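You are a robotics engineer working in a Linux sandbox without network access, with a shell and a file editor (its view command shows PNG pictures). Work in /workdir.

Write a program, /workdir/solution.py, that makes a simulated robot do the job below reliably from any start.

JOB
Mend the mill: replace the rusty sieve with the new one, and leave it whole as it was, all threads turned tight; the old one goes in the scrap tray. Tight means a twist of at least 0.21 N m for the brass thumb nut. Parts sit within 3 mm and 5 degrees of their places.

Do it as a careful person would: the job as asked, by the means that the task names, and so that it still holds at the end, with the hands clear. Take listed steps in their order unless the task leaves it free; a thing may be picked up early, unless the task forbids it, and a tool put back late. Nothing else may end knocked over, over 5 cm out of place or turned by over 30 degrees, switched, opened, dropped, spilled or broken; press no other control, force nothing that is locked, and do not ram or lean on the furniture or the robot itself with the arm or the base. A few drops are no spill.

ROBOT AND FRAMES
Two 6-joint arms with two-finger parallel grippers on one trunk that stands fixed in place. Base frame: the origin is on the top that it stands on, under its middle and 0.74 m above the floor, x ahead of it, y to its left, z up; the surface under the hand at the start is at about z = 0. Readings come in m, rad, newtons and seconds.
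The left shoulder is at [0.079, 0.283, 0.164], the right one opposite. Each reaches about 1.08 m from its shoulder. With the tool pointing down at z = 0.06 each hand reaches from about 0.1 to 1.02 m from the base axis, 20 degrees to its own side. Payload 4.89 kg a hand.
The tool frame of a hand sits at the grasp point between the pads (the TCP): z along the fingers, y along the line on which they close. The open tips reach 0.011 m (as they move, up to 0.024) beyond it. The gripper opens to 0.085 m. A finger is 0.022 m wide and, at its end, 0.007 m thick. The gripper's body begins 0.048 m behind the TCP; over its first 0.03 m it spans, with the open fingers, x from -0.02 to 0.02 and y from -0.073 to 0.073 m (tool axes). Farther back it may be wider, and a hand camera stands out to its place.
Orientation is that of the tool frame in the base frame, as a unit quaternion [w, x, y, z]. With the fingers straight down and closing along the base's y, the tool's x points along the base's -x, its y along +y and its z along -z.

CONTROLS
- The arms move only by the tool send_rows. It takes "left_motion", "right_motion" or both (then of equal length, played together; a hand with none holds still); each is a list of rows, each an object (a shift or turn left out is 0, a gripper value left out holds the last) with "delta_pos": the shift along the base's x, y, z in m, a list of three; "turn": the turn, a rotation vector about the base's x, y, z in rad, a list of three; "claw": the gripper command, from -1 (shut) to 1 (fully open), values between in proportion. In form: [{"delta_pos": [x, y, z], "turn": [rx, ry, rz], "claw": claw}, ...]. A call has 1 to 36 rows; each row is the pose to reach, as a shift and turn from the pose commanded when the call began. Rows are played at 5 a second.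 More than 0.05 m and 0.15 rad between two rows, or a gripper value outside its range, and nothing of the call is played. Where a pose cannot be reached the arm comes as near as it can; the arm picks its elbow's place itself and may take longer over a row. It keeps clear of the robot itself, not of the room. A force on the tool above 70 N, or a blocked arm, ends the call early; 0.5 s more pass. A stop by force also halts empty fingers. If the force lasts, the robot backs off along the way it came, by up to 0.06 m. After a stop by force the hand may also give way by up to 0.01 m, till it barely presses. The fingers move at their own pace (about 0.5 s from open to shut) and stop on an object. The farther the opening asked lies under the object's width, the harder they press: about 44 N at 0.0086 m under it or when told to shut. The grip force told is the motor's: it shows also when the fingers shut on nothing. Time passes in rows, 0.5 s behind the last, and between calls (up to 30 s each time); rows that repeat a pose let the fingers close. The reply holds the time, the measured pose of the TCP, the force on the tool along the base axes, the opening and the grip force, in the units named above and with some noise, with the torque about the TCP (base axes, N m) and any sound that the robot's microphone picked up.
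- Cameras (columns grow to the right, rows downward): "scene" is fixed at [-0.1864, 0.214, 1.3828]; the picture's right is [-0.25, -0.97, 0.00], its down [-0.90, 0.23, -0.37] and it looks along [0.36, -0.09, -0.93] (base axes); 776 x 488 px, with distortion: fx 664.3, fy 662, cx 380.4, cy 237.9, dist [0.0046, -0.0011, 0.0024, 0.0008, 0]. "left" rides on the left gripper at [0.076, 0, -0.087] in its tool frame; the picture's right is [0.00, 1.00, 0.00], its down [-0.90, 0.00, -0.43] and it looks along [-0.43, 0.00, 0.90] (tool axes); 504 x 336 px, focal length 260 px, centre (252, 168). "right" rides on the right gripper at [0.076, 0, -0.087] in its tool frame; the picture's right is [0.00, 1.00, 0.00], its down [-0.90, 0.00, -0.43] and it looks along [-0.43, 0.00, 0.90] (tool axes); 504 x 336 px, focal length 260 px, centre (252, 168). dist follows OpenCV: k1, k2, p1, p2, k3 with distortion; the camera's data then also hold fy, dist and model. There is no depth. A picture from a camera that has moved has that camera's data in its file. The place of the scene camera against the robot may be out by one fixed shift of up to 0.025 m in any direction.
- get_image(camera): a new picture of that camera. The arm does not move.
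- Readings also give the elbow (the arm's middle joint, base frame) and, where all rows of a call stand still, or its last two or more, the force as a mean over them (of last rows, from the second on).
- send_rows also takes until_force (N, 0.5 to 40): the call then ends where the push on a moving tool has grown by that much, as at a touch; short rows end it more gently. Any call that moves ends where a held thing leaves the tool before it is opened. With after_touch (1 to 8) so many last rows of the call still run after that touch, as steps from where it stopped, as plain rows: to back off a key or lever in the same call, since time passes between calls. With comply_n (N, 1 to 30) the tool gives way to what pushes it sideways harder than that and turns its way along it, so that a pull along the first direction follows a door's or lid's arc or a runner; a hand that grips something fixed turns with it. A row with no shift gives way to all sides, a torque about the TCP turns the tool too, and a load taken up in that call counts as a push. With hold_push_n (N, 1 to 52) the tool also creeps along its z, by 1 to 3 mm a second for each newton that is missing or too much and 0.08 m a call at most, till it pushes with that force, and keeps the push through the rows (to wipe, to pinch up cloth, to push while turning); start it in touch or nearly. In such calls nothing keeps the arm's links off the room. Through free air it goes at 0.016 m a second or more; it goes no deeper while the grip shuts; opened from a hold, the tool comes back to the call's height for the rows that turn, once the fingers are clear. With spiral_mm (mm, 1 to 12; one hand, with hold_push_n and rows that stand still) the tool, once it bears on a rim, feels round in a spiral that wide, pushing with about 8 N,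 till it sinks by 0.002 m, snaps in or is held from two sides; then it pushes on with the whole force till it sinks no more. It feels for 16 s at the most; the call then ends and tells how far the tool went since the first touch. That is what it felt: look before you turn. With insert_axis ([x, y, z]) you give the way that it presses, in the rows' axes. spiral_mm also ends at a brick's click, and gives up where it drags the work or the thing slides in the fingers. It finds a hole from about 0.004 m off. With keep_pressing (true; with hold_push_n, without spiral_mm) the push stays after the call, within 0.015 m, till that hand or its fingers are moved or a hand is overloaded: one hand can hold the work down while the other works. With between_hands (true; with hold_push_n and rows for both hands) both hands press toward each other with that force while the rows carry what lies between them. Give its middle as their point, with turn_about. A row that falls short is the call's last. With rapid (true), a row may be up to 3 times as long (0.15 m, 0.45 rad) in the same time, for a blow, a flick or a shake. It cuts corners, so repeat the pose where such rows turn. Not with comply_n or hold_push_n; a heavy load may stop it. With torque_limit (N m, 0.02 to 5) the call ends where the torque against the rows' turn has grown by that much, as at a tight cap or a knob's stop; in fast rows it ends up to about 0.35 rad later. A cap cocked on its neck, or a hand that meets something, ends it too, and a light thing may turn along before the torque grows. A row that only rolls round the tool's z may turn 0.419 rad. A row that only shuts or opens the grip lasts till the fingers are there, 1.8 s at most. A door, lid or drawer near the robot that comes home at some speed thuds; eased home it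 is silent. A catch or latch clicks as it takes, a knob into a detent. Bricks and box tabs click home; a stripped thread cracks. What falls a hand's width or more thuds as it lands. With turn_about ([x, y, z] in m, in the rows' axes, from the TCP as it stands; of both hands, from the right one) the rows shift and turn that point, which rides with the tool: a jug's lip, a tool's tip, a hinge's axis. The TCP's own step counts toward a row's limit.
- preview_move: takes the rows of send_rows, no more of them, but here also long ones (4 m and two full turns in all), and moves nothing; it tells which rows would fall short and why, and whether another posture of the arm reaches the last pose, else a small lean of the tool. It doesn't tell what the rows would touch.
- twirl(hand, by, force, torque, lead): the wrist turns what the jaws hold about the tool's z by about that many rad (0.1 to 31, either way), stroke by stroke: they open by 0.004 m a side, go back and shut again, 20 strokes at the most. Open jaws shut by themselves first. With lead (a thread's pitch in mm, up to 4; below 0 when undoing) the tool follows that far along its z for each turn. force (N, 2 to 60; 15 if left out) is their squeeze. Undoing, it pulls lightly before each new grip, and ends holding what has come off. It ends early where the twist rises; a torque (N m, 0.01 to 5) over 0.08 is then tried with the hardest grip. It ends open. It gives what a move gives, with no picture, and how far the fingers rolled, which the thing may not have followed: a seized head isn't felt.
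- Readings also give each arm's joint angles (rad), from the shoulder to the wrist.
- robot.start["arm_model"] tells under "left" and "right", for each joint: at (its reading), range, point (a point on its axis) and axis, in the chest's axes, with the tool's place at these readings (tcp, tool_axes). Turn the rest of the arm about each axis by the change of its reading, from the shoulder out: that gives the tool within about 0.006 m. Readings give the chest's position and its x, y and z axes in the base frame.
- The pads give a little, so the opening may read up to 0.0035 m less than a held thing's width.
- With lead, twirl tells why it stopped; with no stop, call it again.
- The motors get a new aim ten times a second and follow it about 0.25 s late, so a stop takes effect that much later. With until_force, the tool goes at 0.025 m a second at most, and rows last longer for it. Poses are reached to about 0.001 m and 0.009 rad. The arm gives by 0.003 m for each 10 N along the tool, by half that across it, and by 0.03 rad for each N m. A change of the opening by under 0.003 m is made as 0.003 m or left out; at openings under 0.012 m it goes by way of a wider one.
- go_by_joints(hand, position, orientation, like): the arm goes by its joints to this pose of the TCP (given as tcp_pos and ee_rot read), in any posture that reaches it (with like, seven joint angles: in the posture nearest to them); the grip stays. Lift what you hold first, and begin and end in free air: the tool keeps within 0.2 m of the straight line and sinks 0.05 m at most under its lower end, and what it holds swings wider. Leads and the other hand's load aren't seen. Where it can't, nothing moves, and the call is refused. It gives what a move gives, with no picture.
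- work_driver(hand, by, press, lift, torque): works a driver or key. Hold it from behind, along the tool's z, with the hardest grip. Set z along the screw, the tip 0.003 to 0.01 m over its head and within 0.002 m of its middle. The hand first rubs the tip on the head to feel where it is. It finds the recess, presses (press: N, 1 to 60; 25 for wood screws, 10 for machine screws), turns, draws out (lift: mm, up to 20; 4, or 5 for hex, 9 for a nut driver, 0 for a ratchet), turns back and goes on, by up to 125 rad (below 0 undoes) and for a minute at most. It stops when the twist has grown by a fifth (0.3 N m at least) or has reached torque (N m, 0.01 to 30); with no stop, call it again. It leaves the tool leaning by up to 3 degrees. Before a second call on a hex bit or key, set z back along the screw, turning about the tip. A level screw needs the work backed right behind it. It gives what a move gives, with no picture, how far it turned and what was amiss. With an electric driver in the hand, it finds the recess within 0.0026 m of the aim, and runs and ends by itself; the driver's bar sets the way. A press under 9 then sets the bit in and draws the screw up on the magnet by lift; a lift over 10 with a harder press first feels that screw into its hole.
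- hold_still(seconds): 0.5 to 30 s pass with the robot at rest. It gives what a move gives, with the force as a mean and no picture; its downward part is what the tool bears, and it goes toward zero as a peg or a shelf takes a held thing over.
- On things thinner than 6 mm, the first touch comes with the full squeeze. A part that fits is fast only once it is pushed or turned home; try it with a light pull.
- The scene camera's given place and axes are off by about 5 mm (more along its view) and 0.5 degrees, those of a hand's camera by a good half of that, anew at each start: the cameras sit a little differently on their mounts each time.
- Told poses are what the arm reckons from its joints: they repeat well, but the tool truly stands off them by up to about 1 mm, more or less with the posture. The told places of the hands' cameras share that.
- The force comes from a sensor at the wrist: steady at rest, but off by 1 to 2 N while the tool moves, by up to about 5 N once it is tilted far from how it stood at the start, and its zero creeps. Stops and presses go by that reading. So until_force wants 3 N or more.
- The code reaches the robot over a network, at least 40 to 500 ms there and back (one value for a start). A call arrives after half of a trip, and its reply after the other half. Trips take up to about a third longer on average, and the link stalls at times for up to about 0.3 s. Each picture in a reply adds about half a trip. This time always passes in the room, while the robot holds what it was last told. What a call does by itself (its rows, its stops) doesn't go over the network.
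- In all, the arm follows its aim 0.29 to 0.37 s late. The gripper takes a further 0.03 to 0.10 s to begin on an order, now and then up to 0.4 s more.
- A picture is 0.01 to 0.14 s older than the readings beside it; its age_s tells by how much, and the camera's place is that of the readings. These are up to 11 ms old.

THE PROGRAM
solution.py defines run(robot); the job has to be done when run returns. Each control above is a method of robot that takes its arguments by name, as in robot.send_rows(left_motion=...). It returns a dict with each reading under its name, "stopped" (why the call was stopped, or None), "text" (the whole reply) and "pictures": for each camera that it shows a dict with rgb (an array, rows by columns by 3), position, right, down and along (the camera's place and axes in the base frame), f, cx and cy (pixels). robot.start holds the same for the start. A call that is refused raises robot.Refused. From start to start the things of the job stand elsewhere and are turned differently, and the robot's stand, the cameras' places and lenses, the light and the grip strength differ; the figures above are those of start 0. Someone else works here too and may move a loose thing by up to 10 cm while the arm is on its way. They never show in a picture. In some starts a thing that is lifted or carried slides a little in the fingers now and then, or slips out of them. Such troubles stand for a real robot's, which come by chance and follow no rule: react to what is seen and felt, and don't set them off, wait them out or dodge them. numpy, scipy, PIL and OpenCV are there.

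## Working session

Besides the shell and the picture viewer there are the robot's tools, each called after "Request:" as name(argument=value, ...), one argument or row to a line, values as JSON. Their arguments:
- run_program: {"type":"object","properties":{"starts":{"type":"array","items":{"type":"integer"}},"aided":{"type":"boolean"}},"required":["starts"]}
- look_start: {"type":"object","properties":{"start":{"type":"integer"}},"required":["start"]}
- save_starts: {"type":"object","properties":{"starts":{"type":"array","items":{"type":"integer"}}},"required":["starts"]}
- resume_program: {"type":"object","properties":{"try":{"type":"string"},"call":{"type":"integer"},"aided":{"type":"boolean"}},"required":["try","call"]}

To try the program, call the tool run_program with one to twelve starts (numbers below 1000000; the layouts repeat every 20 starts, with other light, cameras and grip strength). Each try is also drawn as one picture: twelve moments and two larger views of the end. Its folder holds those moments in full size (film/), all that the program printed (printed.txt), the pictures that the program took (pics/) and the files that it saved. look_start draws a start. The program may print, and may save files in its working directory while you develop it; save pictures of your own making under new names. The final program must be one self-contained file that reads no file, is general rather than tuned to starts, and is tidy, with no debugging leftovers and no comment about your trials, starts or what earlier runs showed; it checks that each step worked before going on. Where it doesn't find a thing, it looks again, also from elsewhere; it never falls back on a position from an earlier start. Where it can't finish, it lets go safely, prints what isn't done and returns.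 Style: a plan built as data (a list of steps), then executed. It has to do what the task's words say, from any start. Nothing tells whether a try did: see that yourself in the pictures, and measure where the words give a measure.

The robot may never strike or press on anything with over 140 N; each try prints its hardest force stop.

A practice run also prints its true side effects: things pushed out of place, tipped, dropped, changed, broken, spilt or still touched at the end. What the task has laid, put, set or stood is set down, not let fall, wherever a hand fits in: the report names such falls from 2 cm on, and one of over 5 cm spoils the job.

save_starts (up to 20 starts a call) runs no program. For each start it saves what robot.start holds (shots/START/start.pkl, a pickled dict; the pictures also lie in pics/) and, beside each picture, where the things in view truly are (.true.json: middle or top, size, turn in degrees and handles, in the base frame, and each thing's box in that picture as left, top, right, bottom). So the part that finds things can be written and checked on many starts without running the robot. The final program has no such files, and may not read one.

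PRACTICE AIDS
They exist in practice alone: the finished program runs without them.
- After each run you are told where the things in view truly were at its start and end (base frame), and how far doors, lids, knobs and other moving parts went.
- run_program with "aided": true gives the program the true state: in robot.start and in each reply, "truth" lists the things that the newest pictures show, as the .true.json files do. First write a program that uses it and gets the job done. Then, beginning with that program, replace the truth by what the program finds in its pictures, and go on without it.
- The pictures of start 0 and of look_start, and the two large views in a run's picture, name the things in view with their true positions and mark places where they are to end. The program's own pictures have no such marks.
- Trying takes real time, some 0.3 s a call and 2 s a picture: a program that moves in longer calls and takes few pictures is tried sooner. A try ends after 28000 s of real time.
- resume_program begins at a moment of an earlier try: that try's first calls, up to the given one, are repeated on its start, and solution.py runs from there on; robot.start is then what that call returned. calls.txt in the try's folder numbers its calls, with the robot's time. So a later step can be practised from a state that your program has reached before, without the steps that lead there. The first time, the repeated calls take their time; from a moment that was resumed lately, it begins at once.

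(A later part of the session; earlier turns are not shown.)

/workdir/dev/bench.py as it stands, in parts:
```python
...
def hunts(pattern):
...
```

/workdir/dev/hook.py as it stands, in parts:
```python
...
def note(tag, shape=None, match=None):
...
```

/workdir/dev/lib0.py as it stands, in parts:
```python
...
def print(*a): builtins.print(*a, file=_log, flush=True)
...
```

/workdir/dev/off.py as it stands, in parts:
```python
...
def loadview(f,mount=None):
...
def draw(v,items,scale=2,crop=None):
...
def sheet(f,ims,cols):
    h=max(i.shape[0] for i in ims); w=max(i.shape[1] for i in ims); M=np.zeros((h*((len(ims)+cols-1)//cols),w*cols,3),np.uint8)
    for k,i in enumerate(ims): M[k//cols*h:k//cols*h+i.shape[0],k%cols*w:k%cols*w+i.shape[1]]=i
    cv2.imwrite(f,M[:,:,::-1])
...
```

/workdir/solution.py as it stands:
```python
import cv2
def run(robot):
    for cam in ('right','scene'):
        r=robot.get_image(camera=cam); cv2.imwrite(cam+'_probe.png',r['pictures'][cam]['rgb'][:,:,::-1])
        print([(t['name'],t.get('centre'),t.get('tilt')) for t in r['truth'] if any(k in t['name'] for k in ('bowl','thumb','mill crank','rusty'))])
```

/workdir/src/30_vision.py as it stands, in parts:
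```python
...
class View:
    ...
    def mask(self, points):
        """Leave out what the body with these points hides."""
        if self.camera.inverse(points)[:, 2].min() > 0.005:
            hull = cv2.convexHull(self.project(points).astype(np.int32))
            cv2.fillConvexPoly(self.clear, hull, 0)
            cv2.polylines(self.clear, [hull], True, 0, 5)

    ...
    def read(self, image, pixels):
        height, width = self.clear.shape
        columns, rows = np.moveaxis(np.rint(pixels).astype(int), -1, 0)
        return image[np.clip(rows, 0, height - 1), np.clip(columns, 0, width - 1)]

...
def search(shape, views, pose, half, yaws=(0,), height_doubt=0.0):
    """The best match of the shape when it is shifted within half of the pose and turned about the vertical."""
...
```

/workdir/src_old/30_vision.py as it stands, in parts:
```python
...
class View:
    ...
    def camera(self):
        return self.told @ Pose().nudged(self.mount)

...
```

```bash
cd /workdir && sed -n 330,640p src/60_job.py; cat dev/hook.py dev/drop.py dev/sh.sh dev/ed.py
```

```text
    def carry(self, arm, rest, goal):
        """Take the load to its rest, put it down there and let go. If it was or is tilted, it is looked at anew."""
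        shape, level = arm.load.shape, max((arm.pose @ arm.load.pose).tilt, rest.tilt) < 3
        self.convey(arm, rest)
        if goal is Job.post:
            self.thread(arm, rest)
        else:
            self.set_down(arm, (rest @ arm.load.pose.inverse).z)
        self.release(arm)
        if level:
            self.places[shape] = upright([*self.places[shape].p[:2], rest.z], self.places[shape].yaw)
            self.confirm(arm, shape)
        else:
            self.lost.add(shape)
            self.locate(shape)
        if self.places[shape].tilt < 0.1:
            self.brought[shape] = goal

    def set_down(self, arm, z):
        """Lower the load till it is borne, as is expected with the TCP at z."""
        arm.move(arm.aim.at_height(min(arm.aim.z, z + 0.035)), 0.02)
        arm.move(arm.aim.at_height(min(arm.aim.z, z + 0.010)), 0.005, until_force=4)
        for _ in range(4):
            before = arm.pose.z
            arm.move(arm.aim.at_height(z - 0.018), 0.002, until_force=3.5)
            if arm.pose.z < z + 0.003 or arm.pose.z > before - 0.002:
                return

    def sight_load(self, arm):
        """See whether the load has slid in the fingers, and where the mill stands."""
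        view, load = self.view(arm), arm.load
        expected = arm.pose @ load.pose
        held = search(load.shape, [view], expected, (0.002, 0.002, 0.009),
                      range(-12, 13, 4) if load.shape.yaw_shows else (0,), height_doubt=0.003)
        note(f'held {np.round((held.pose.p - expected.p) * 1000, 1)}', load.shape, held)  #DEV
        if held.merit > SURE and np.linalg.norm(held.pose(load.shape.middle) - expected(load.shape.middle)) > 0.003:
            load.pose = arm.pose.inverse @ held.pose
        view.mask((arm.pose @ load.pose)(load.shape.body))
        mill = search(MILL, [view], self.room.mill, (0.015, 0.015, 0))
        if mill.merit < 0.7 * SURE:
            raise Trouble('the mill is not where it was expected')
        self.room.shift_mill(mill.pose.p)
        shapes = [shape for shape in self.room.assembly() if shape is not load.shape]
        shift = snap(lambda numbers: [(view, shape, self.places[shape] + [*numbers, 0]) for shape in shapes],
                     [0.003, 0.003], (6, 4, 3, 2, 2))
        self.room.shift_mill(self.room.mill.p + [*shift, 0])
        note('hover', MILL, Match(self.room.mill, mill.merit))  #DEV

    def thread(self, arm, rest):
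        """Slip the load over the post, down to its rest."""
        for _ in range(3):
            hover = arm.aim
            self.sight_load(arm)
            held = arm.pose @ arm.load.pose
            twist = turn(UP, wrap(rest.yaw - held.yaw) * arm.load.shape.yaw_shows)
            seated = Pose(self.room.mill(rest.z * UP) + twist @ (arm.pose.p - held.p), twist @ arm.aim.r)
            above = seated + (POST_TOP + 0.005 - rest.z) * UP
            arm.go(above, 0.01)
            arm.trim(above)
            if arm.sink(seated.z):
                return
            self.lift(arm, [arm.aim.at_height(hover.z + 0.004)])
        raise Trouble(f'the {arm.load.shape.name} does not go onto the post')

    def release(self, arm):
        load, arm.load = arm.load, None
        self.places[load.shape] = arm.pose @ load.pose
        arm.jaws(load.grip.opening)
        arm.move(arm.aim.backed(STANDOFF), 0.015)

    def lay_aside(self, arm):
        shape = arm.load.shape
        self.places[shape] = arm.aim @ arm.load.grip.tool.inverse
        self.carry(arm, self.choose_aside(shape, [(arm, arm.load.grip)])[2], Job.aside)

    def advance(self, shape, goal):
        """One move of the part: to its goal or, where it has to be stood up or got clear first, to the board."""
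        holds, choice = list(product(self.arms, shape.grips)), None
        if goal is not Job.aside and self.places[shape].tilt < 0.1:
            rests = goal(self, shape)
            choice = self.choose(shape, lambda grip: rests, holds)
        arm, grip, rest = choice or self.choose_aside(shape, holds)
        self.take(arm, shape, grip)
        self.carry(arm, rest, goal if choice else Job.aside)

    def fish_out_nut(self, bearer):
        """Take the part onto which the nut has fallen out of the bowl, and tip the nut off it onto the board."""
        brink = polar(0.055, bearing(self.places[bearer].inverse(self.places[NUT](NUT.middle))), -0.003)
        tips = [Pose(r=turn(unit(np.cross(UP, brink)), degrees)) @ Pose(-brink) for degrees in range(0, 61, 6)]
        spots = self.aside(bearer)
        rests = spots[self.room.clearance(bearer, (spots @ tips[0])(bearer.body)).min(1) > 0.02] @ tips[-1]
        choice = self.choose(bearer, lambda grip: rests, product(self.arms, bearer.grips))
        if not choice:
            raise Trouble(f'there is no room to tip the nut off the {bearer.name}')
        arm, grip, rest = choice
        spot = rest @ tips[-1].inverse
        self.take(arm, bearer, grip)
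        self.lost.add(NUT)
        self.convey(arm, spot @ tips[0])
        tools = [spot @ tip @ arm.load.pose.inverse for tip in tips]
        self.places[NUT] = spot
        arm.go(tools[0], 0.01, until_force=5)
        arm.send(tools + tools[-1:] * 5, until_force=8)
        arm.go(arm.aim + 0.03 * UP, 0.005)
        arm.go(tools[0] + 0.08 * UP, 0.01)
        self.lay_aside(arm)

    def bring(self, shape, goal):
        """Take the part to its goal, and first see to what stands in the way of that."""
        for _ in range(8):
            if self.brought.get(shape) is goal:
                return
            self.locate(shape)
            pose, topmost = self.places[shape], max(self.room.assembly(), key=lambda part: part.seat)
            missing = [part for part in (NEW_SIEVE, CRANK)
                       if part.seat < shape.seat and self.brought.get(part) is not Job.post]
            if shape is NUT and pose.z < RIM_Z and self.room.in_bowl(NUT, pose) and topmost not in (MILL, NUT):
                self.fish_out_nut(topmost)
            elif goal is Job.post and missing:
                self.bring(shape, Job.aside)
                self.bring(missing[0], Job.post)
            else:
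                self.advance(shape, goal)
        if self.brought.get(shape) is not goal:
            raise Trouble(f'the {shape.name} could not be brought into place')

    def scrap(self, shape):
        """Bring the part to the scrap tray, and see that it lies inside."""
        self.bring(shape, Job.tray)
        self.tray(shape)
        if not self.room.in_tray(self.places[shape](shape.body)):
            del self.brought[shape]
            raise Trouble(f'the {shape.name} does not lie inside the tray')

    # -------- the thumb nut

    def hold_handle(self):
        arm = self.left if self.room.mill.r[1, 0] > 0 else self.right

        def tool():
            return Pose(self.room.mill((0.168, 0, HANDLE_Z)), pointing_down(self.room.mill.yaw - 180, -20)).backed(0.008)

        self.use(arm)
        arm.travel(tool().backed(0.055), width=0.055)
        if not self.sight_handle([self.view(arm)]):
            raise Trouble('the handle is not where it was expected')
        arm.go(tool().backed(0.055), 0.01)
        arm.go(tool(), 0.01, until_force=5)
        self.holder = arm
        arm.jaws(0.020)
        if not 0.0205 < arm.width < 0.030:
            raise Trouble('the fingers did not get the handle')

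    def free_handle(self):
        arm, self.holder = self.holder, None
        if arm:
            arm.jaws(0.05)
            arm.move(arm.aim.backed(0.06), 0.02)
            arm.park()

    def grip_nut(self, yaw):
        """Hold the mill with one hand and grip the nut from above with the other."""
        self.hold_handle()
        arm, nut = self.right if self.holder is self.left else self.left, self.places[NUT]
        tool = Pose(nut.p + 0.028 * UP, pointing_down(arm.middle_yaw + yaw))
        grip = Grip(nut.inverse @ tool, 0.032, 0.0)
        self.take(arm, NUT, grip)
        return arm

    def regrip_nut(self, arm, wrist):
        load, arm.load = arm.load, None
        self.places[NUT] = arm.pose @ load.pose
        arm.jaws(0.042)
        arm.roll(wrist - arm.wrist)
        arm.jaws(load.grip.squeeze)
        arm.load = Load(NUT, load.grip, load.grip.tool.inverse)

    def unscrew(self):
        self.locate(NUT)
        if not self.room.on_post(self.places[NUT]):
            return
        arm = self.grip_nut(-130)
        lead = PITCH / (2 * np.pi)
        arm.roll(-0.6, pace=0.12, advance=-0.6 * lead)
        for _ in range(14):
            angle = -WRIST_SWING - arm.wrist
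            arm.roll(angle, advance=angle * lead)
            low = arm.aim
            if (low @ arm.load.pose).z > NUT.seat + 0.6 * THREAD_LENGTH:
                if arm.move(low + 0.005 * UP, 0.001, until_force=3):
                    self.free_handle()
                    self.lay_aside(arm)
                    return
                arm.go(low)
            self.regrip_nut(arm, WRIST_SWING)
        self.release(arm)
        raise Trouble('the nut does not come off')

    def screw(self):
        if not self.nut_engaged:
            self.bring(NUT, Job.post)
        arm = self.grip_nut(145)
        self.nut_engaged = True
        arm.move(arm.aim + -0.002 * UP, 0.001, until_force=3)
        for _ in range(12):
            angle, left = WRIST_SWING - arm.wrist, (arm.aim @ arm.load.pose).z - NUT.seat
            advance = np.clip(angle * PITCH / (2 * np.pi), 0, max(left + 0.001, 0))
            if not arm.roll(angle, 0.4 if left > 0.0025 else 0.2, advance, torque_limit=0.15):
                break
            self.regrip_nut(arm, -WRIST_SWING)
        load, arm.load = arm.load, None
        tight = any('rose to the torque' in arm.twirl(by=3.0, force=30, torque=NUT_TORQUE, lead=PITCH * 1000)
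                    for _ in range(3))
        self.places[NUT] = upright((arm.pose @ load.pose).p)
        arm.jaws(load.grip.opening)
        arm.move(arm.aim.backed(STANDOFF), 0.015)
        self.free_handle()
        if not tight:
            raise Trouble('the nut does not get tight')

    def inspect(self):
        """See that the crank and the nut sit at their heights."""
        views = list(self.look_round(self.right, self.room.mill(0.145 * UP), 0.182, LOOKS[1:]))
        for shape in (NUT, CRANK):
            seated = upright(self.room.mill(shape.seat * UP), self.crank_yaw)
            match = search(shape, views, seated, (0.006, 0.006, 0.009), range(-30, 31, 5) if shape.yaw_shows else (0,), 0.003)
            note('inspect', shape, match)  #DEV
            if match.merit < SURE or abs(match.pose.z - shape.seat) > 0.003:
                raise Trouble(f'the {shape.name} is not seated')

    # -------- getting clear

    def let_go(self):
        """After a trouble: put down what is held, and take the hands away from the work."""
        for arm in self.arms:
            if arm is self.holder:
                continue
            if arm.load and arm.grips(arm.load.grip) and not self.holder:
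                with suppress(Trouble):
                    self.lay_aside(arm)
            if arm.load:
                shape = arm.load.shape
                if arm.grips(arm.load.grip):
                    with suppress(Trouble):
                        arm.move(arm.aim.at_height(0.02), 0.004, until_force=4)
                self.release(arm)
                self.lost.add(shape)
            elif arm.aim.z < SAFE_Z - 0.002:
                arm.jaws(max(arm.width + 0.008, 0.038))
                arm.move(arm.aim.backed(STANDOFF), 0.01, until_force=8)
            arm.rise()
        self.free_handle()

    def park(self):
        for arm in sorted(self.arms, key=lambda arm: -np.linalg.norm(arm.aim.p - arm.home.p)):
            arm.park()


PLAN = [
    ('clear the view', Job.park),
    ('find the mill', Job.find_mill),
    ('sight in the right camera', Job.calibrate, 'right'),
    ('sight in the left camera', Job.calibrate, 'left'),
    ('find the handle, the tray and the new sieve', Job.survey),
    ('unscrew the thumb nut', Job.unscrew),
    ('lay the thumb nut aside', Job.bring, NUT, Job.aside),
    ('lay the crank aside', Job.bring, CRANK, Job.aside),
    ('put the rusty sieve in the scrap tray', Job.scrap, OLD_SIEVE),
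    ('seat the new sieve', Job.bring, NEW_SIEVE, Job.post),
    ('put the crank back', Job.bring, CRANK, Job.post),
    ('put the thumb nut on the post', Job.bring, NUT, Job.post),
    ('screw the thumb nut tight', Job.screw),
    ('inspect the mill', Job.inspect),
    ('take the hands away', Job.park),
]
ATTEMPTS = 8


def run(robot):
    robot = Spy(robot)  #DEV
    job = Job(robot)
    spy_on(job)  #DEV
    for number, (title, action, *arguments) in enumerate(PLAN):
        note(f'===== {title}')  #DEV
        for job.setbacks in range(ATTEMPTS):
            try:
                action(job, *arguments)
                break
            except (Trouble, robot.Refused) as trouble:
                print(f'{title}: {trouble}')
                note(f'!!!!! {title}: {trouble}')  #DEV
                with suppress(Trouble, robot.Refused):
                    job.let_go()
                    job.find_mill()
        else:
            with suppress(Trouble, robot.Refused):
                job.park()
            print('Not done:', '; '.join(step[0] for step in PLAN[number:]))
            return
    print('The mill is mended.')
# ---- dev hook
import pickle as _pk, time as _time, builtins as _b
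_log = open('log.txt', 'w')
_S = {'n': 0, 'truth': {}, 't': 0, 'job': None}
_TN = {'thumb nut': 'brass thumb nut', 'crank': 'mill crank', 'mill': 'vegetable mill bowl', 'scrap tray': 'scrap'}
def _say(*a): _b.print(*a, file=_log, flush=True)
def _true(shape):
    t = _S['truth'].get(_TN.get(shape.name, shape.name))
    if not t: return None, None
    c = np.array(t.get('centre', t.get('top')))
    if shape is MILL: c = np.r_[(c - turn(UP, t['yaw']) @ [-0.0237, 0.0237, 0])[:2], 0]
    return c, t
def note(tag, shape=None, match=None):
    s = f"* {tag}"
    if shape is not None:
        P = match.pose; s += f" {shape.name} p={np.round(P.p * 1000, 1)} yaw={P.yaw:.1f} tilt={P.tilt:.1f} merit={match.merit:.2f}"
        c, t = _true(shape)
        if c is not None and not tag.startswith('choose'):
            mid = {NUT: [0, 0, 0.0085], CRANK: [0.017, 0, 0.06], OLD_SIEVE: [0, 0, 0.012], NEW_SIEVE: [0, 0, 0.012]}.get(shape, [0, 0, 0])
            s += f" ERR={np.round((P(mid) - c) * 1000, 1)} trueyaw={t.get('yaw')} truetilt={t.get('tilt')}"
    _say(s + f" cpu={_time.process_time():.0f}")
def spy_on(job): _S['job'] = job
class Spy:
    def __init__(s, robot):
        s.r = robot; s.start = robot.start; s.Refused = robot.Refused; s.last = robot.start; s.calls = 0
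    def __getattr__(s, name):
        def call(**k):
            s.calls += 1
            try: r = getattr(s.r, name)(**k)
            except s.Refused as e: _say(f'#{s.calls} REFUSED', name, e); raise
            if name == 'get_image':
                _S['n'] += 1; cam = k['camera']; pic = dict(r['pictures'][cam])
                _S['truth'] = {x['name']: x for x in (r.get('truth') or [])}
                job = _S['job']; arm = getattr(job, cam, None)
                f = f"{_S['n']:03d}_{cam[0]}"
                cv2.imwrite(f + '.png', pic.pop('rgb')[:, :, ::-1])
                pic.update(truth=r.get('truth'), last={a: b for a, b in s.last.items() if a not in ('pictures', 'truth', 'arm_model')},
                           mount=None if arm is None else arm.mount, places={sh.name: (P.p, P.r) for sh, P in job.places.items()})
                _pk.dump(pic, open(f + '.pkl', 'wb')); _say(f'#{s.calls} picture {f}')
            elif name == 'preview_move':
                if 'every row' not in r['text']: _say(f'#{s.calls} preview', r['text'][:150])
            else:
                s.last = r; h = k.get('hand') or ('left' if 'left_motion' in k else 'right')
                opt = {a: b for a, b in k.items() if not a.endswith('motion')}
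                extra = [l for l in r['text'].split('\n') if not l.startswith(('left', 'right', 'chest', 'time', 'stopped'))]
                w, *v = r[h + '_ee_rot']; M = Rotation.from_quat([*v, w]).as_matrix() @ DOWNWARD
                _say(f"#{s.calls} [{r['time']:.0f}] {h[0]} {np.round(np.array(r[h + '_tcp_pos']) * 1000, 1)} yaw={bearing((M[0, 0] + M[1, 1], M[1, 0] - M[0, 1])):.0f}/{np.degrees(np.arccos(min(1, M[2, 2]))):.0f} w={r[h + '_width'] * 1000:.1f} F={r[h + '_contact_force']} Mz={r[h + '_moment'][2]} {opt or ''} {str(r['stopped'] or '')[:60]} {' '.join(extra)[:200]}")
            return r
        return call
# ---- dev: deliberate drops
import hashlib as _h
_D = {'rng': None, 'plan': None, 'n': -1, 'r': None}
_carry, _send = Job.carry, Arm.send
def _dcarry(self, arm, rest, goal):
    if _D['rng'] is None:
        _D['rng'] = np.random.default_rng(int(_h.md5(self.robot.start['pictures']['scene']['rgb'].tobytes()).hexdigest()[:8], 16))
        _D['plan'] = DROP_PLAN(_D['rng']); note(f"DROP plan {_D['plan']}")
    key = (arm.load.shape.name, 'on' if self.room.on_post(rest) else 'off')
    _D['r'] = _D['plan'].pop(key, None); _D['key'] = key; _D['mill'] = self.room.mill.p
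    try: _carry(self, arm, rest, goal)
    finally: _D['r'] = None
def _dsend(self, poses, width=None, **options):
    if _D['r'] is not None and self.load:
        d = lambda P: level_distance((P @ self.load.pose).p, _D['mill']) - _D['r']
        for i, P in enumerate(poses):
            prev = poses[i - 1] if i else self.aim
            if d(P) * d(prev) < 0:
                s = d(prev) / (d(prev) - d(P)); r, _D['r'] = _D['r'], None
                _send(self, poses[:i] + [Pose(prev.p + s * (P.p - prev.p), P.r)] * 2, width, **options)
                note(f"DROP {_D['key']} at r={r:.3f}")
                _send(self, [self.aim], self.load.grip.thickness + 0.008)
    return _send(self, poses, width, **options)
Job.carry, Arm.send = _dcarry, _dsend
def DROP_PLAN(rng):
    plan = {}
    for names in (['thumb nut'], ['crank'], ['rusty sieve', 'new sieve']):
        if rng.random() < 0.6:
            name = names[rng.integers(len(names))]
            way = {'rusty sieve': 'off', 'new sieve': 'on'}.get(name) or ['on', 'off'][rng.integers(2)]
            plan[name, way] = round(rng.uniform(0.01, 0.10 if name == 'thumb nut' else 0.16), 3)
    return plan
# show RUN PATTERN LINES [occurrence] [width]
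show(){ awk -v p="$2" 'index($0,p){c++} c>='${4:-1}'{print; if(++n>='$3')exit}' /workdir/runs/$1/log.txt | grep -v " picture \| preview " | sed 's/stopped in row \([0-9]*\) ([a-z]* hand): /STOP\1 /; s/ cpu=[0-9]*//; s/until_force/uf/; s/  */ /g' | cut -c1-${5:-150}; }
stars(){ grep '^\*' /workdir/runs/$1/log.txt | awk -v p="$2" 'index($0,p){c++} c>=1{print; if(++n>='$3')exit}' | sed 's/ cpu=[0-9]*//; s/  */ /g' | cut -c1-${4:-150}; }
def sub(f, a, b):
    f = '/workdir/src/' + {'G': '10_geometry.py', 'P': '20_parts.py', 'V': '30_vision.py', 'A': '40_arm.py', 'R': '50_room.py', 'J': '60_job.py'}[f]
    s = open(f).read(); assert s.count(a) == 1, (f, s.count(a), a[:70]); open(f, 'w').write(s.replace(a, b))
def span(f, a, b, new):
    f = '/workdir/src/' + {'G': '10_geometry.py', 'P': '20_parts.py', 'V': '30_vision.py', 'A': '40_arm.py', 'R': '50_room.py', 'J': '60_job.py'}[f]
    s = open(f).read(); i = s.index(a); j = s.index(b, i + 1) if b else len(s); open(f, 'w').write(s[:i] + new + s[j:])
```

```bash
cd /workdir && cat dev/build.py && python3 dev/build.py final && python3 -c "import ast;ast.parse(open('solution.py').read())" && wc -l solution.py && grep -c "note(" solution.py; cp -r src src_v019
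```

```text
import sys, glob, re
# build.py final | dev [extra files]
src = ''.join(open(f).read() for f in sorted(glob.glob('/workdir/src/*.py')))
if sys.argv[1] == 'final':
    src = ''.join(l for l in src.splitlines(True) if '#DEV' not in l)
else:
    src += '\n' + open('/workdir/dev/hook.py').read() + ''.join('\n' + open(f).read() for f in sys.argv[2:])
compile(src, 'solution.py', 'exec')
open('/workdir/solution.py', 'w').write(src)
print(len(src.splitlines()), 'lines')
1484 lines
1484 solution.py
0
```

Request:
run_program(
  starts=[55,56],
)

```text
start 55: the program ran to its end; ended at 637 s after 321 calls; force stops 0; side effects: none; picture: runs/021_start55/film.png
truly, at the start (base frame, m): vegetable mill bowl middle [0.317, 0.049, 0.085], turned -88.0 degrees; new sieve middle [0.242, 0.213, 0.024], turned -88.0 degrees; mill crank middle [0.295, 0.008, 0.114], turned -88.0 degrees; brass thumb nut middle [0.294, 0.025, 0.146], turned -88.0 degrees; rusty sieve middle [0.294, 0.025, 0.06], turned -88.0 degrees; scrap top [0.278, -0.201, 0.016], turned -88.0 degrees; leaflet middle [0.657, 0.017, 0.133], turned -88.0 degrees; cheese mill crank middle [0.892, -0.345, 0.28], turned to -0.0 degrees (shut 0.0, open 360.0); cheese mill middle [0.885, -0.338, 0.245], turned 90.0 degrees; cheese dish middle [0.885, -0.25, 0.14], turned 90.0 degrees; scrap tray middle [0.278, -0.201, 0.021], turned -88.0 degrees
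truly, at the end (base frame, m): vegetable mill bowl middle [0.317, 0.048, 0.085], turned -87.0 degrees; new sieve middle [0.295, 0.023, 0.06], turned -112.0 degrees; mill crank middle [0.295, 0.007, 0.114], turned -87.0 degrees; brass thumb nut middle [0.294, 0.023, 0.146], turned 0.0 degrees; rusty sieve middle [0.276, -0.204, 0.028], turned -83.0 degrees; scrap top [0.278, -0.201, 0.016], turned -88.0 degrees; scrap tray middle [0.278, -0.201, 0.021], turned -88.0 degrees
truly, parts that move: cheese mill crank turns from 0 (shut) to 360 (open) degrees: -0 at the start, -0 to -0 on the way, -0 at the end
seat the new sieve: the new sieve is not where it was expected
The mill is mended.

start 56: the program ran to its end; ended at 545 s after 275 calls; force stops 0; side effects: none; picture: runs/021_start56/film.png
truly, at the start (base frame, m): vegetable mill bowl middle [0.263, 0.041, 0.085], turned -87.0 degrees; new sieve middle [0.185, 0.203, 0.024], turned -87.0 degrees; mill crank middle [0.241, -0.001, 0.114], turned -87.0 degrees; brass thumb nut middle [0.24, 0.016, 0.146], turned -87.0 degrees; rusty sieve middle [0.24, 0.016, 0.06], turned -87.0 degrees; scrap top [0.226, -0.21, 0.016], turned -87.0 degrees; cheese mill middle [0.835, -0.288, 0.245], turned 90.0 degrees; cheese dish middle [0.835, -0.2, 0.14], turned 90.0 degrees; leaflet middle [0.605, 0.03, 0.133], turned -90.0 degrees; spinner crank middle [0.895, 0.058, 0.282], turned to -0.0 degrees (shut 0.0, open 360.0); spinner lid middle [0.897, 0.01, 0.243], turned to -0.0 degrees (shut 0.0, open 95.0)
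truly, at the end (base frame, m): vegetable mill bowl middle [0.261, 0.04, 0.085], turned -87.0 degrees; new sieve middle [0.238, 0.014, 0.06], turned -87.0 degrees; mill crank middle [0.239, -0.001, 0.114], turned -86.0 degrees; brass thumb nut middle [0.238, 0.015, 0.146], turned 5.0 degrees; rusty sieve middle [0.227, -0.212, 0.028], turned -84.0 degrees; scrap top [0.226, -0.21, 0.016], turned -87.0 degrees; nutcracker lever middle [0.807, -0.465, 0.286], turned to 0.0 degrees (shut 0.0, open 77.0); scrap tray middle [0.226, -0.21, 0.021], turned -87.0 degrees; cheese mill middle [0.835, -0.288, 0.245], turned 90.0 degrees
truly, parts that move: spinner crank turns from 0 (shut) to 360 (open) degrees: -0 at the start, -0 to -0 on the way, -0 at the end; spinner lid turns from 0 (shut) to 95 (open) degrees: -0 at the start, -0 to -0 on the way, -0 at the end; nutcracker lever turns from 0 (shut) to 77 (open) degrees: 0 at the start, 0 to 0 on the way, 0 at the end
The mill is mended.
```

```bash
cd /workdir && cp solution.py /workdir/src_v019/solution_021.txt; cat dev/off.py dev/bench.py /tmp/b1.py dev/pics.py; ls runs | tr '\n' ' '
```

```text
"""offline helpers: load saved pictures as Views"""
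import glob, pickle, sys, os, time
_src=''.join(l for f in sorted(glob.glob('/workdir/src/*.py')) for l in open(f) if '#DEV' not in l)
exec(compile(_src,'src','exec'))
def q2r(q): return Rotation.from_quat([q[1],q[2],q[3],q[0]]).as_matrix()
def loadview(f,mount=None):
    p=pickle.load(open(f,'rb')); h='left' if f.endswith('_l.pkl') else 'right'; L=p['last']
    if 'rgb' not in p: p['rgb']=cv2.imread(f[:-3]+'png')[:,:,::-1].copy()
    tool=Pose(L[h+'_tcp_pos'],q2r(L[h+'_ee_rot']))
    if mount is None: mount=p.get('mount',np.zeros(6))
    v=View(p,tool,L[h+'_width'],mount); v.rgb=p['rgb']; v.tool=tool; v.hand=h; v.file=f; v.width=L[h+'_width']
    v.T={t['name']:t for t in (p['truth'] or [])}
    v.places={k:Pose(*x) for k,x in p.get('places',{}).items()}; v.mill=v.places.get('mill')
    return v
def truepose(t):
    c=np.array(t.get('centre',t.get('top'))); n=t['name']
    if 'bowl' in n: return upright(np.r_[(c-turn(UP,t['yaw'])@[-0.0237,0.0237,0])[:2],0],t['yaw']+135)
    if 'crank' in n: return upright(c-polar(0.017,t['yaw'],0.06),t['yaw'])
    if 'nut' in n: return upright(c-[0,0,0.0085])
    if 'sieve' in n: return upright(c-[0,0,0.012])
    if 'scrap' in n: return upright(c,t['yaw']+90)
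def draw(v,items,scale=2,crop=None):
    im=cv2.resize(v.rgb,None,fx=scale,fy=scale,interpolation=cv2.INTER_CUBIC)
    m=cv2.resize(v.clear,None,fx=scale,fy=scale,interpolation=0)==0; im[m]=im[m]*0.7+np.array([0,0,70])
    for s,P in items:
        for u in (v.project(v.outline(s,P)[0])+0.5)*scale-0.5:
            if abs(u).max()<5000: cv2.circle(im,(int(round(u[0])),int(round(u[1]))),1 if scale>2 else 0,(0,255,0),-1)
    if crop is not None:
        u=v.project(crop[0])*scale; h=int(crop[1]*scale); H,W=im.shape[:2]; im=np.pad(im,((2*h,2*h),(2*h,2*h),(0,0))); x,y=np.clip(u,-h,[W+h,H+h]).astype(int)+2*h; im=im[y-h:y+h,x-h:x+h]
    return np.ascontiguousarray(im)
def sheet(f,ims,cols):
    h=max(i.shape[0] for i in ims); w=max(i.shape[1] for i in ims); M=np.zeros((h*((len(ims)+cols-1)//cols),w*cols,3),np.uint8)
    for k,i in enumerate(ims): M[k//cols*h:k//cols*h+i.shape[0],k%cols*w:k%cols*w+i.shape[1]]=i
    cv2.imwrite(f,M[:,:,::-1])
RUNS=sorted(glob.glob('/workdir/runs/01[23]_start*'),key=lambda s:int(s.split('start')[1]))
np.set_printoptions(precision=2,suppress=True,linewidth=200)
MOUNT=pickle.load(open('/workdir/dev/mounts.pkl','rb'))
def cview(f):
    m=MOUNT[os.path.basename(os.path.dirname(f)),f[-5]]; v=loadview(f,m[0]); v.mill=Pose(m[1]); v.off=np.r_[m[2],0]
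    if 'vegetable mill bowl' in v.T: v.mill=truepose(v.T['vegetable mill bowl'])+v.off
    return v
NAMES={'brass thumb nut':NUT,'mill crank':CRANK,'rusty sieve':OLD_SIEVE,'new sieve':NEW_SIEVE}
class FakeRobot:
    class Refused(Exception): pass
    start=pickle.load(open('/workdir/shots/1/start.pkl','rb'))
    def preview_move(s,**k): return {'text':'every row is in reach'}
def fakejob():
    j=Job(FakeRobot()); j.use=lambda arm: None
    m=np.array([0.235,0.034,0]); j.room.origin=m; j.crank_yaw=-90
    j.places.update({MILL:upright(m,45),CRANK:upright(m+0.054*UP,-90),NUT:Pose(m+0.138*UP),OLD_SIEVE:Pose(m+0.048*UP),NEW_SIEVE:Pose(m+[-0.045,0.19,0.012]),TRAY:Pose(m+[-0.025,-0.225,0.016])})
    return j
exec(open('/workdir/dev/off.py').read())
import re
TN={'thumb nut':('brass thumb nut',NUT,[0,0,0.0085]),'crank':('mill crank',CRANK,[0.017,0,0.06]),'new sieve':('new sieve',NEW_SIEVE,[0,0,0.012]),'rusty sieve':('rusty sieve',OLD_SIEVE,[0,0,0.012])}
def hunts(pattern):
    for R in sorted(glob.glob('/workdir/runs/'+pattern)):
        L=open(R+'/log.txt').read().split('\n'); pics=[]
        for l in L:
            if ' picture ' in l: pics.append(l.split()[-1])
            elif l.startswith('*'):
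                m=re.match(r'\* hunt (far|near) (thumb nut|crank|new sieve|rusty sieve) p=\[(.*?)\] yaw=(\S+) tilt=(\S+) merit=(\S+)',l)
                if m and pics:
                    name,shape,mid=TN[m[2]]
                    yield dict(tag=R.split('/')[-1]+' '+m[1],kind=m[1],shape=shape,name=name,mid=mid,files=[f'{R}/{p}.pkl' for p in pics],line=l)
                pics=[]
def truth_of(h,views):
    for v in views:
        if h['name'] in v.T: return v.T[h['name']]
def aim_of(views,d):
    return np.mean([v.camera(d*UP) for v in views],0)
def meet(views):
    A=sum(np.eye(3)-np.outer(v.camera.r[:,2],v.camera.r[:,2]) for v in views); b=sum((np.eye(3)-np.outer(v.camera.r[:,2],v.camera.r[:,2]))@v.camera.p for v in views)
    return np.linalg.solve(A,b)
exec(open('/workdir/dev/bench.py').read())
SH={'mill':MILL,'crank':CRANK,'thumb nut':NUT,'rusty sieve':OLD_SIEVE,'new sieve':NEW_SIEVE,'scrap tray':TRAY}
part=int(sys.argv[1]); n=0
def load(h):
    vs=[loadview(f) for f in h['files']]
    for v in vs:
        for k,P in v.places.items():
            if SH[k] is not h['shape']:
                for pts in SH[k].screens: v.mask(P(pts))
    return vs
for h in hunts(sys.argv[2]):
    if h['kind']=='far': far=h; continue
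    n+=1
    if n%2!=part: continue
    near=load(h); vs=load(far)+near; t=truth_of(h,vs); shape=h['shape']
    c=meet(near); rng=np.random.default_rng(0); t0=time.time()
    reach=np.full(3,0.012+0.6*np.ptp(shape.body,axis=0).max())
    ms=[hunt(shape,vs,c,reach,rng) for _ in range(2)]
    s=' | '.join(f"{m.merit:.2f} tilt {m.pose.tilt:.0f} err {np.round((m.pose(np.array(h['mid']))-t['centre'])*1000) if t else -1}" for m in sorted(ms,key=lambda m:-m.merit))
    print(h['tag'],h['name'],len(vs),'true tilt',t and t['tilt'],'::',s,f'{time.time()-t0:.0f}s',flush=True)
exec(open('/workdir/dev/off.py').read())
R='/workdir/runs/019_start'+sys.argv[1]
L=open(R+'/log.txt').read().split('\n'); ims=[]
for n in sys.argv[2:]:
    l=[l for l in L if l.startswith(f'#{n} picture')][0]; v=loadview(f'{R}/{l.split()[-1]}.pkl'); im=v.rgb.copy(); cv2.putText(im,n,(5,20),0,.7,(0,255,0),2); ims.append(im)
sheet('/tmp/s.png',ims,3)
002_start2 003_start2 004_start2 005_start2 006_start2 007_start2 008_start2 009_start2 010_start2 011_start2 012_start0 012_start2 013_start1 013_start10 013_start11 013_start12 013_start13 013_start3 013_start4 013_start5 013_start6 013_start7 013_start8 013_start9 014_start2 015_start1 016_start1 017_start1 017_start14 017_start5 017_start7 018_start20 018_start21 018_start22 018_start23 018_start24 018_start25 018_start26 018_start27 018_start28 018_start29 018_start30 018_start31 019_start32 019_start33 019_start34 019_start35 019_start36 019_start37 019_start38 019_start39 019_start40 019_start41 019_start42 019_start43 020_start42 021_start55 021_start56 
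```

```bash
cd /workdir && cat > dev/cases.py <<'E'
exec(open('/workdir/dev/bench.py').read())
SH={'mill':MILL,'crank':CRANK,'thumb nut':NUT,'rusty sieve':OLD_SIEVE,'new sieve':NEW_SIEVE,'scrap tray':TRAY}
def load(files,shape):
    vs=[loadview(f) for f in files]
    for v in vs:
        for k,P in v.places.items():
            if SH[k] is not shape:
                for pts in SH[k].screens: v.mask(P(pts))
    return vs
def cases(pattern):
    seen=set(); out=[]
    for h in hunts(pattern):
        if h['kind']=='far': far=h; continue
        t=None
        for f in h['files']+far['files']:
            T={x['name']:x for x in pickle.load(open(f,'rb'))['truth'] or []}
            t=t or T.get(h['name'])
        if not t: continue
        m=re.search(r'p=\[(.*?)\].*tilt=(\S+) merit=(\S+)',h['line']); 
        key=(h['tag'],h['name'],tuple(np.round(np.array(t['centre'])/0.01)))
        if key in seen: continue
        seen.add(key); out.append(dict(tag=h['tag'].split()[0],name=h['name'],mid=h['mid'],far=far['files'],near=h['files'],truth=t,line=h['line']))
    return out
if __name__=='__main__' and len(sys.argv)>1 and sys.argv[1]=='list':
    C=cases(sys.argv[2]); pickle.dump(C,open('/workdir/dev/cases.pkl','wb'))
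    for i,c in enumerate(C):
        m=re.search(r'tilt=(\S+) merit=(\S+) ERR=(\[.*?\])',c['line'])
        print(i,c['tag'][4:],c['name'],c['truth']['centre'],'T',c['truth'].get('tilt'),'|',m and m.groups(),len(c['far']),len(c['near']))
E
python3 dev/cases.py list '01[89]_start*' | sed 's/  */ /g'
```

```text
0 start20 brass thumb nut [0.261, -0.002, 0.072] T 133 | ('11.5', '0.74', '[-3.1 1.6 -9.4]') 4 4
1 start21 brass thumb nut [0.27, 0.002, 0.065] T 18 | ('17.6', '0.80', '[ 2. -0.5 0.5]') 4 4
2 start22 brass thumb nut [0.294, -0.006, 0.154] T 0 | ('3.7', '0.96', '[-0.7 -0.6 -0.3]') 4 4
3 start22 mill crank [0.497, -0.179, 0.034] T 116 | ('119.9', '0.49', '[-170.8 241. 86.6]') 4 4
4 start23 new sieve [0.209, 0.102, 0.075] T 138 | ('131.3', '0.61', '[-1. 6.2 -5. ]') 4 4
5 start24 brass thumb nut [0.281, 0.002, 0.021] T 180 | ('83.3', '0.48', '[ -53.5 -110.1 -0.7]') 4 4
6 start25 brass thumb nut [0.317, -0.054, 0.021] T 0 | ('5.6', '1.07', '[2.3 0.2 0.5]') 4 4
7 start25 rusty sieve [0.232, -0.029, 0.128] T 0 | ('0.2', '1.06', '[ 1.8 -0.3 -0.2]') 4 4
8 start25 new sieve [0.201, 0.246, 0.024] T 0 | ('0.2', '1.04', '[-0.6 -1.1 -0.1]') 4 4
9 start25 mill crank [0.257, 0.073, 0.133] T 58 | ('57.9', '0.86', '[ 1.9 0.5 -0.1]') 4 4
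10 start26 rusty sieve [0.217, -0.035, 0.075] T 139 | ('139.6', '1.05', '[ 1.1 -0.5 1.5]') 4 4
11 start27 new sieve [0.257, 0.086, 0.128] T 0 | ('0.6', '1.07', '[ 1.3 1.4 -0.2]') 4 4
12 start28 new sieve [0.253, 0.004, 0.059] T 134 | ('123.2', '0.86', '[-10.5 3.5 -2.1]') 4 4
13 start29 brass thumb nut [0.317, -0.002, 0.064] T 179 | ('5.2', '0.65', '[ 0.7 -1.3 -5.3]') 4 4
14 start30 brass thumb nut [0.308, -0.034, 0.072] T 137 | ('159.6', '0.65', '[ 3.3 -2.8 -1.8]') 4 4
15 start31 new sieve [0.245, 0.231, 0.027] T 154 | ('156.2', '0.95', '[-0.2 -0.6 2.4]') 4 4
16 start32 brass thumb nut [0.402, -0.053, 0.021] T 180 | ('12.2', '0.91', '[-0.6 -0.2 -2.2]') 4 4
17 start32 mill crank [0.281, -0.015, 0.114] T 1 | ('1.2', '0.84', '[ 0.2 -0.4 -0. ]') 4 4
18 start32 rusty sieve [0.275, -0.035, 0.09] T 38 | ('142.5', '0.96', '[ -4.4 -15.1 -15.9]') 4 4
19 start33 mill crank [0.216, -0.059, 0.105] T 65 | ('64.4', '0.83', '[-0.5 0.4 -0.9]') 4 4
20 start33 mill crank [0.385, -0.25, 0.072] T 0 | ('0.1', '0.94', '[-0.3 0.2 0.1]') 4 4
21 start34 mill crank [0.384, -0.118, 0.034] T 116 | ('116.9', '0.81', '[-0.9 1.6 1.6]') 4 4
22 start34 mill crank [0.388, -0.217, 0.034] T 116 | ('116.5', '0.82', '[-0.2 1. 0.1]') 4 4
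23 start34 mill crank [0.383, -0.216, 0.072] T 0 | ('0.3', '0.93', '[-0. 1.3 0.1]') 4 4
24 start34 rusty sieve [0.239, -0.19, 0.028] T 180 | ('177.6', '1.11', '[-0.2 1.7 2.4]') 4 4
25 start34 rusty sieve [0.242, -0.184, 0.028] T 180 | ('178.2', '1.11', '[0.1 1.9 2.2]') 4 4
26 start34 rusty sieve [0.248, -0.184, 0.028] T 180 | ('178.4', '1.12', '[-0.3 1. 2. ]') 4 4
27 start35 brass thumb nut [0.386, -0.065, 0.021] T 180 | ('4.6', '1.01', '[ 0.9 0.9 -2.8]') 4 4
28 start35 new sieve [0.276, 0.024, 0.07] T 90 | ('86.3', '0.60', '[-0.7 -0.8 0.9]') 4 4
29 start35 new sieve [0.335, 0.247, 0.024] T 0 | ('0.8', '1.07', '[-0.5 -1.2 -0.5]') 4 4
30 start35 brass thumb nut [0.488, -0.077, 0.021] T 180 | ('2.1', '0.85', '[ 0.7 0.6 -5.1]') 4 4
31 start35 brass thumb nut [0.296, 0.024, 0.147] T 179 | ('3.1', '0.84', '[ 0.7 0.5 -5.1]') 4 4
32 start35 brass thumb nut [0.294, 0.02, 0.147] T 179 | ('3.4', '0.84', '[ 0.5 1.1 -5.2]') 4 4
33 start35 brass thumb nut [0.435, -0.134, 0.021] T 180 | ('1.6', '0.83', '[ 0.7 0.6 -5.1]') 4 4
34 start36 brass thumb nut [0.268, -0.018, 0.071] T 89 | ('30.9', '0.48', '[ 1.4 -0.4 -0.9]') 4 4
35 start36 brass thumb nut [0.4, -0.221, 0.021] T 0 | ('4.6', '1.05', '[ 0.6 -0.9 -0.8]') 4 4
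36 start36 mill crank [0.374, -0.054, 0.072] T 0 | ('0.3', '0.91', '[ 0.5 -0.8 0.3]') 4 4
37 start36 mill crank [0.317, -0.029, 0.105] T 64 | ('64.7', '0.88', '[ 0.4 -0. -0.4]') 4 3
38 start36 mill crank [0.419, -0.147, 0.072] T 0 | ('0.2', '0.92', '[ 1.2 -0.8 -0.2]') 4 4
39 start37 brass thumb nut [0.266, 0.019, 0.064] T 179 | ('5.3', '0.84', '[ 0.6 0.3 -2.8]') 4 4
40 start37 brass thumb nut [0.275, -0.099, 0.028] T 90 | ('45.5', '0.47', '[ 0.9 0.7 -1.7]') 4 4
41 start38 mill crank [0.275, -0.033, 0.124] T 33 | ('32.6', '0.83', '[ 1. -0.7 0.4]') 4 4
42 start38 mill crank [0.439, -0.264, 0.072] T 0 | ('0.2', '0.94', '[ 0.8 -1.1 -0.2]') 4 4
43 start38 brass thumb nut [0.466, -0.069, 0.021] T 0 | ('3.2', '1.01', '[ 0.5 -1.1 -0.5]') 4 4
44 start39 new sieve [0.065, 0.218, 0.015] T 154 | ('154.9', '0.51', '[ -67.6 -216.6 -0.3]') 4 4
45 start40 mill crank [0.458, -0.081, 0.032] T 115 | ('115.2', '0.73', '[-1.1 -2.4 -0.1]') 4 4
46 start40 mill crank [0.419, -0.244, 0.072] T 0 | ('0.3', '0.92', '[-2. -0.4 -0.1]') 4 4
47 start40 rusty sieve [0.244, 0.0, 0.098] T 98 | ('97.9', '0.99', '[-2.2 -1.2 0.7]') 4 4
48 start40 rusty sieve [0.403, -0.04, 0.024] T 0 | ('0.3', '1.00', '[-1.6 -0.9 -0.9]') 4 4
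49 start40 brass thumb nut [0.26, -0.012, 0.064] T 1 | ('5.2', '0.86', '[-1.3 -0.4 -0.7]') 4 4
50 start40 brass thumb nut [0.403, -0.166, 0.021] T 0 | ('2.5', '1.02', '[-1. -0.4 -0.7]') 4 4
51 start41 new sieve [0.176, 0.22, 0.027] T 154 | ('78.9', '0.62', '[-215.6 -265.5 35.2]') 4 1
52 start42 brass thumb nut [0.31, -0.044, 0.063] T 179 | ('3.9', '0.77', '[ 0.1 -1.7 -3.5]') 4 4
53 start42 brass thumb nut [0.382, -0.02, 0.036] T 13 | ('35.8', '0.37', '[ 204.8 -139.3 19.9]') 4 4
54 start43 mill crank [0.242, 0.045, 0.114] T 1 | ('1.4', '0.84', '[0.5 1.3 0. ]') 4 4
55 start43 rusty sieve [0.245, 0.031, 0.101] T 72 | ('71.9', '1.01', '[-0.3 1.7 1.5]') 4 4
56 start43 rusty sieve [0.401, -0.203, 0.024] T 0 | ('0.1', '1.06', '[-0.2 1.3 -0.8]') 4 4
57 start43 brass thumb nut [0.256, 0.039, 0.072] T 136 | ('143.1', '0.78', '[1.1 1. 0.5]') 4 4
58 start43 brass thumb nut [0.292, 0.344, 0.022] T 180 | ('93.9', '0.43', '[ -68.9 -585.4 4. ]') 4 4
59 start43 brass thumb nut [0.241, 0.061, 0.147] T 179 | ('3.9', '0.86', '[ 0.4 1.1 -4.8]') 4 4
60 start43 brass thumb nut [0.325, -0.057, 0.028] T 90 | ('23.2', '0.63', '[ 0.1 2.8 -4.9]') 4 4
61 start43 brass thumb nut [0.38, -0.12, 0.028] T 90 | ('26.0', '0.56', '[ 2.8 -3.3 -10. ]') 4 4
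62 start43 brass thumb nut [0.4, -0.19, 0.021] T 0 | ('2.9', '1.02', '[ 0.4 1.3 -0.4]') 4 4
```

```bash
cd /workdir && cat > /tmp/c1.py <<'E'
exec(open('/workdir/dev/cases.py').read())
C=pickle.load(open('/workdir/dev/cases.pkl','rb')); ims=[]
for i in map(int,sys.argv[1:]):
    c=C[i]; shape=NAMES[c['name']]
    for v in load(c['near'],shape)[:4]:
        d=np.linalg.norm(v.camera.p-c['truth']['centre'])
        im=draw(v,[],3,(np.array(c['truth']['centre']),260*shape.size*0.75/d)); im=cv2.resize(im,(190,190)); cv2.putText(im,str(i),(3,15),0,.5,(0,255,0),1); ims.append(im)
sheet('/tmp/s.png',ims,8)
E
python3 /tmp/c1.py 27 30 31 39 34 40 60 61 0 14 57 35
```

```text
(no output)
```

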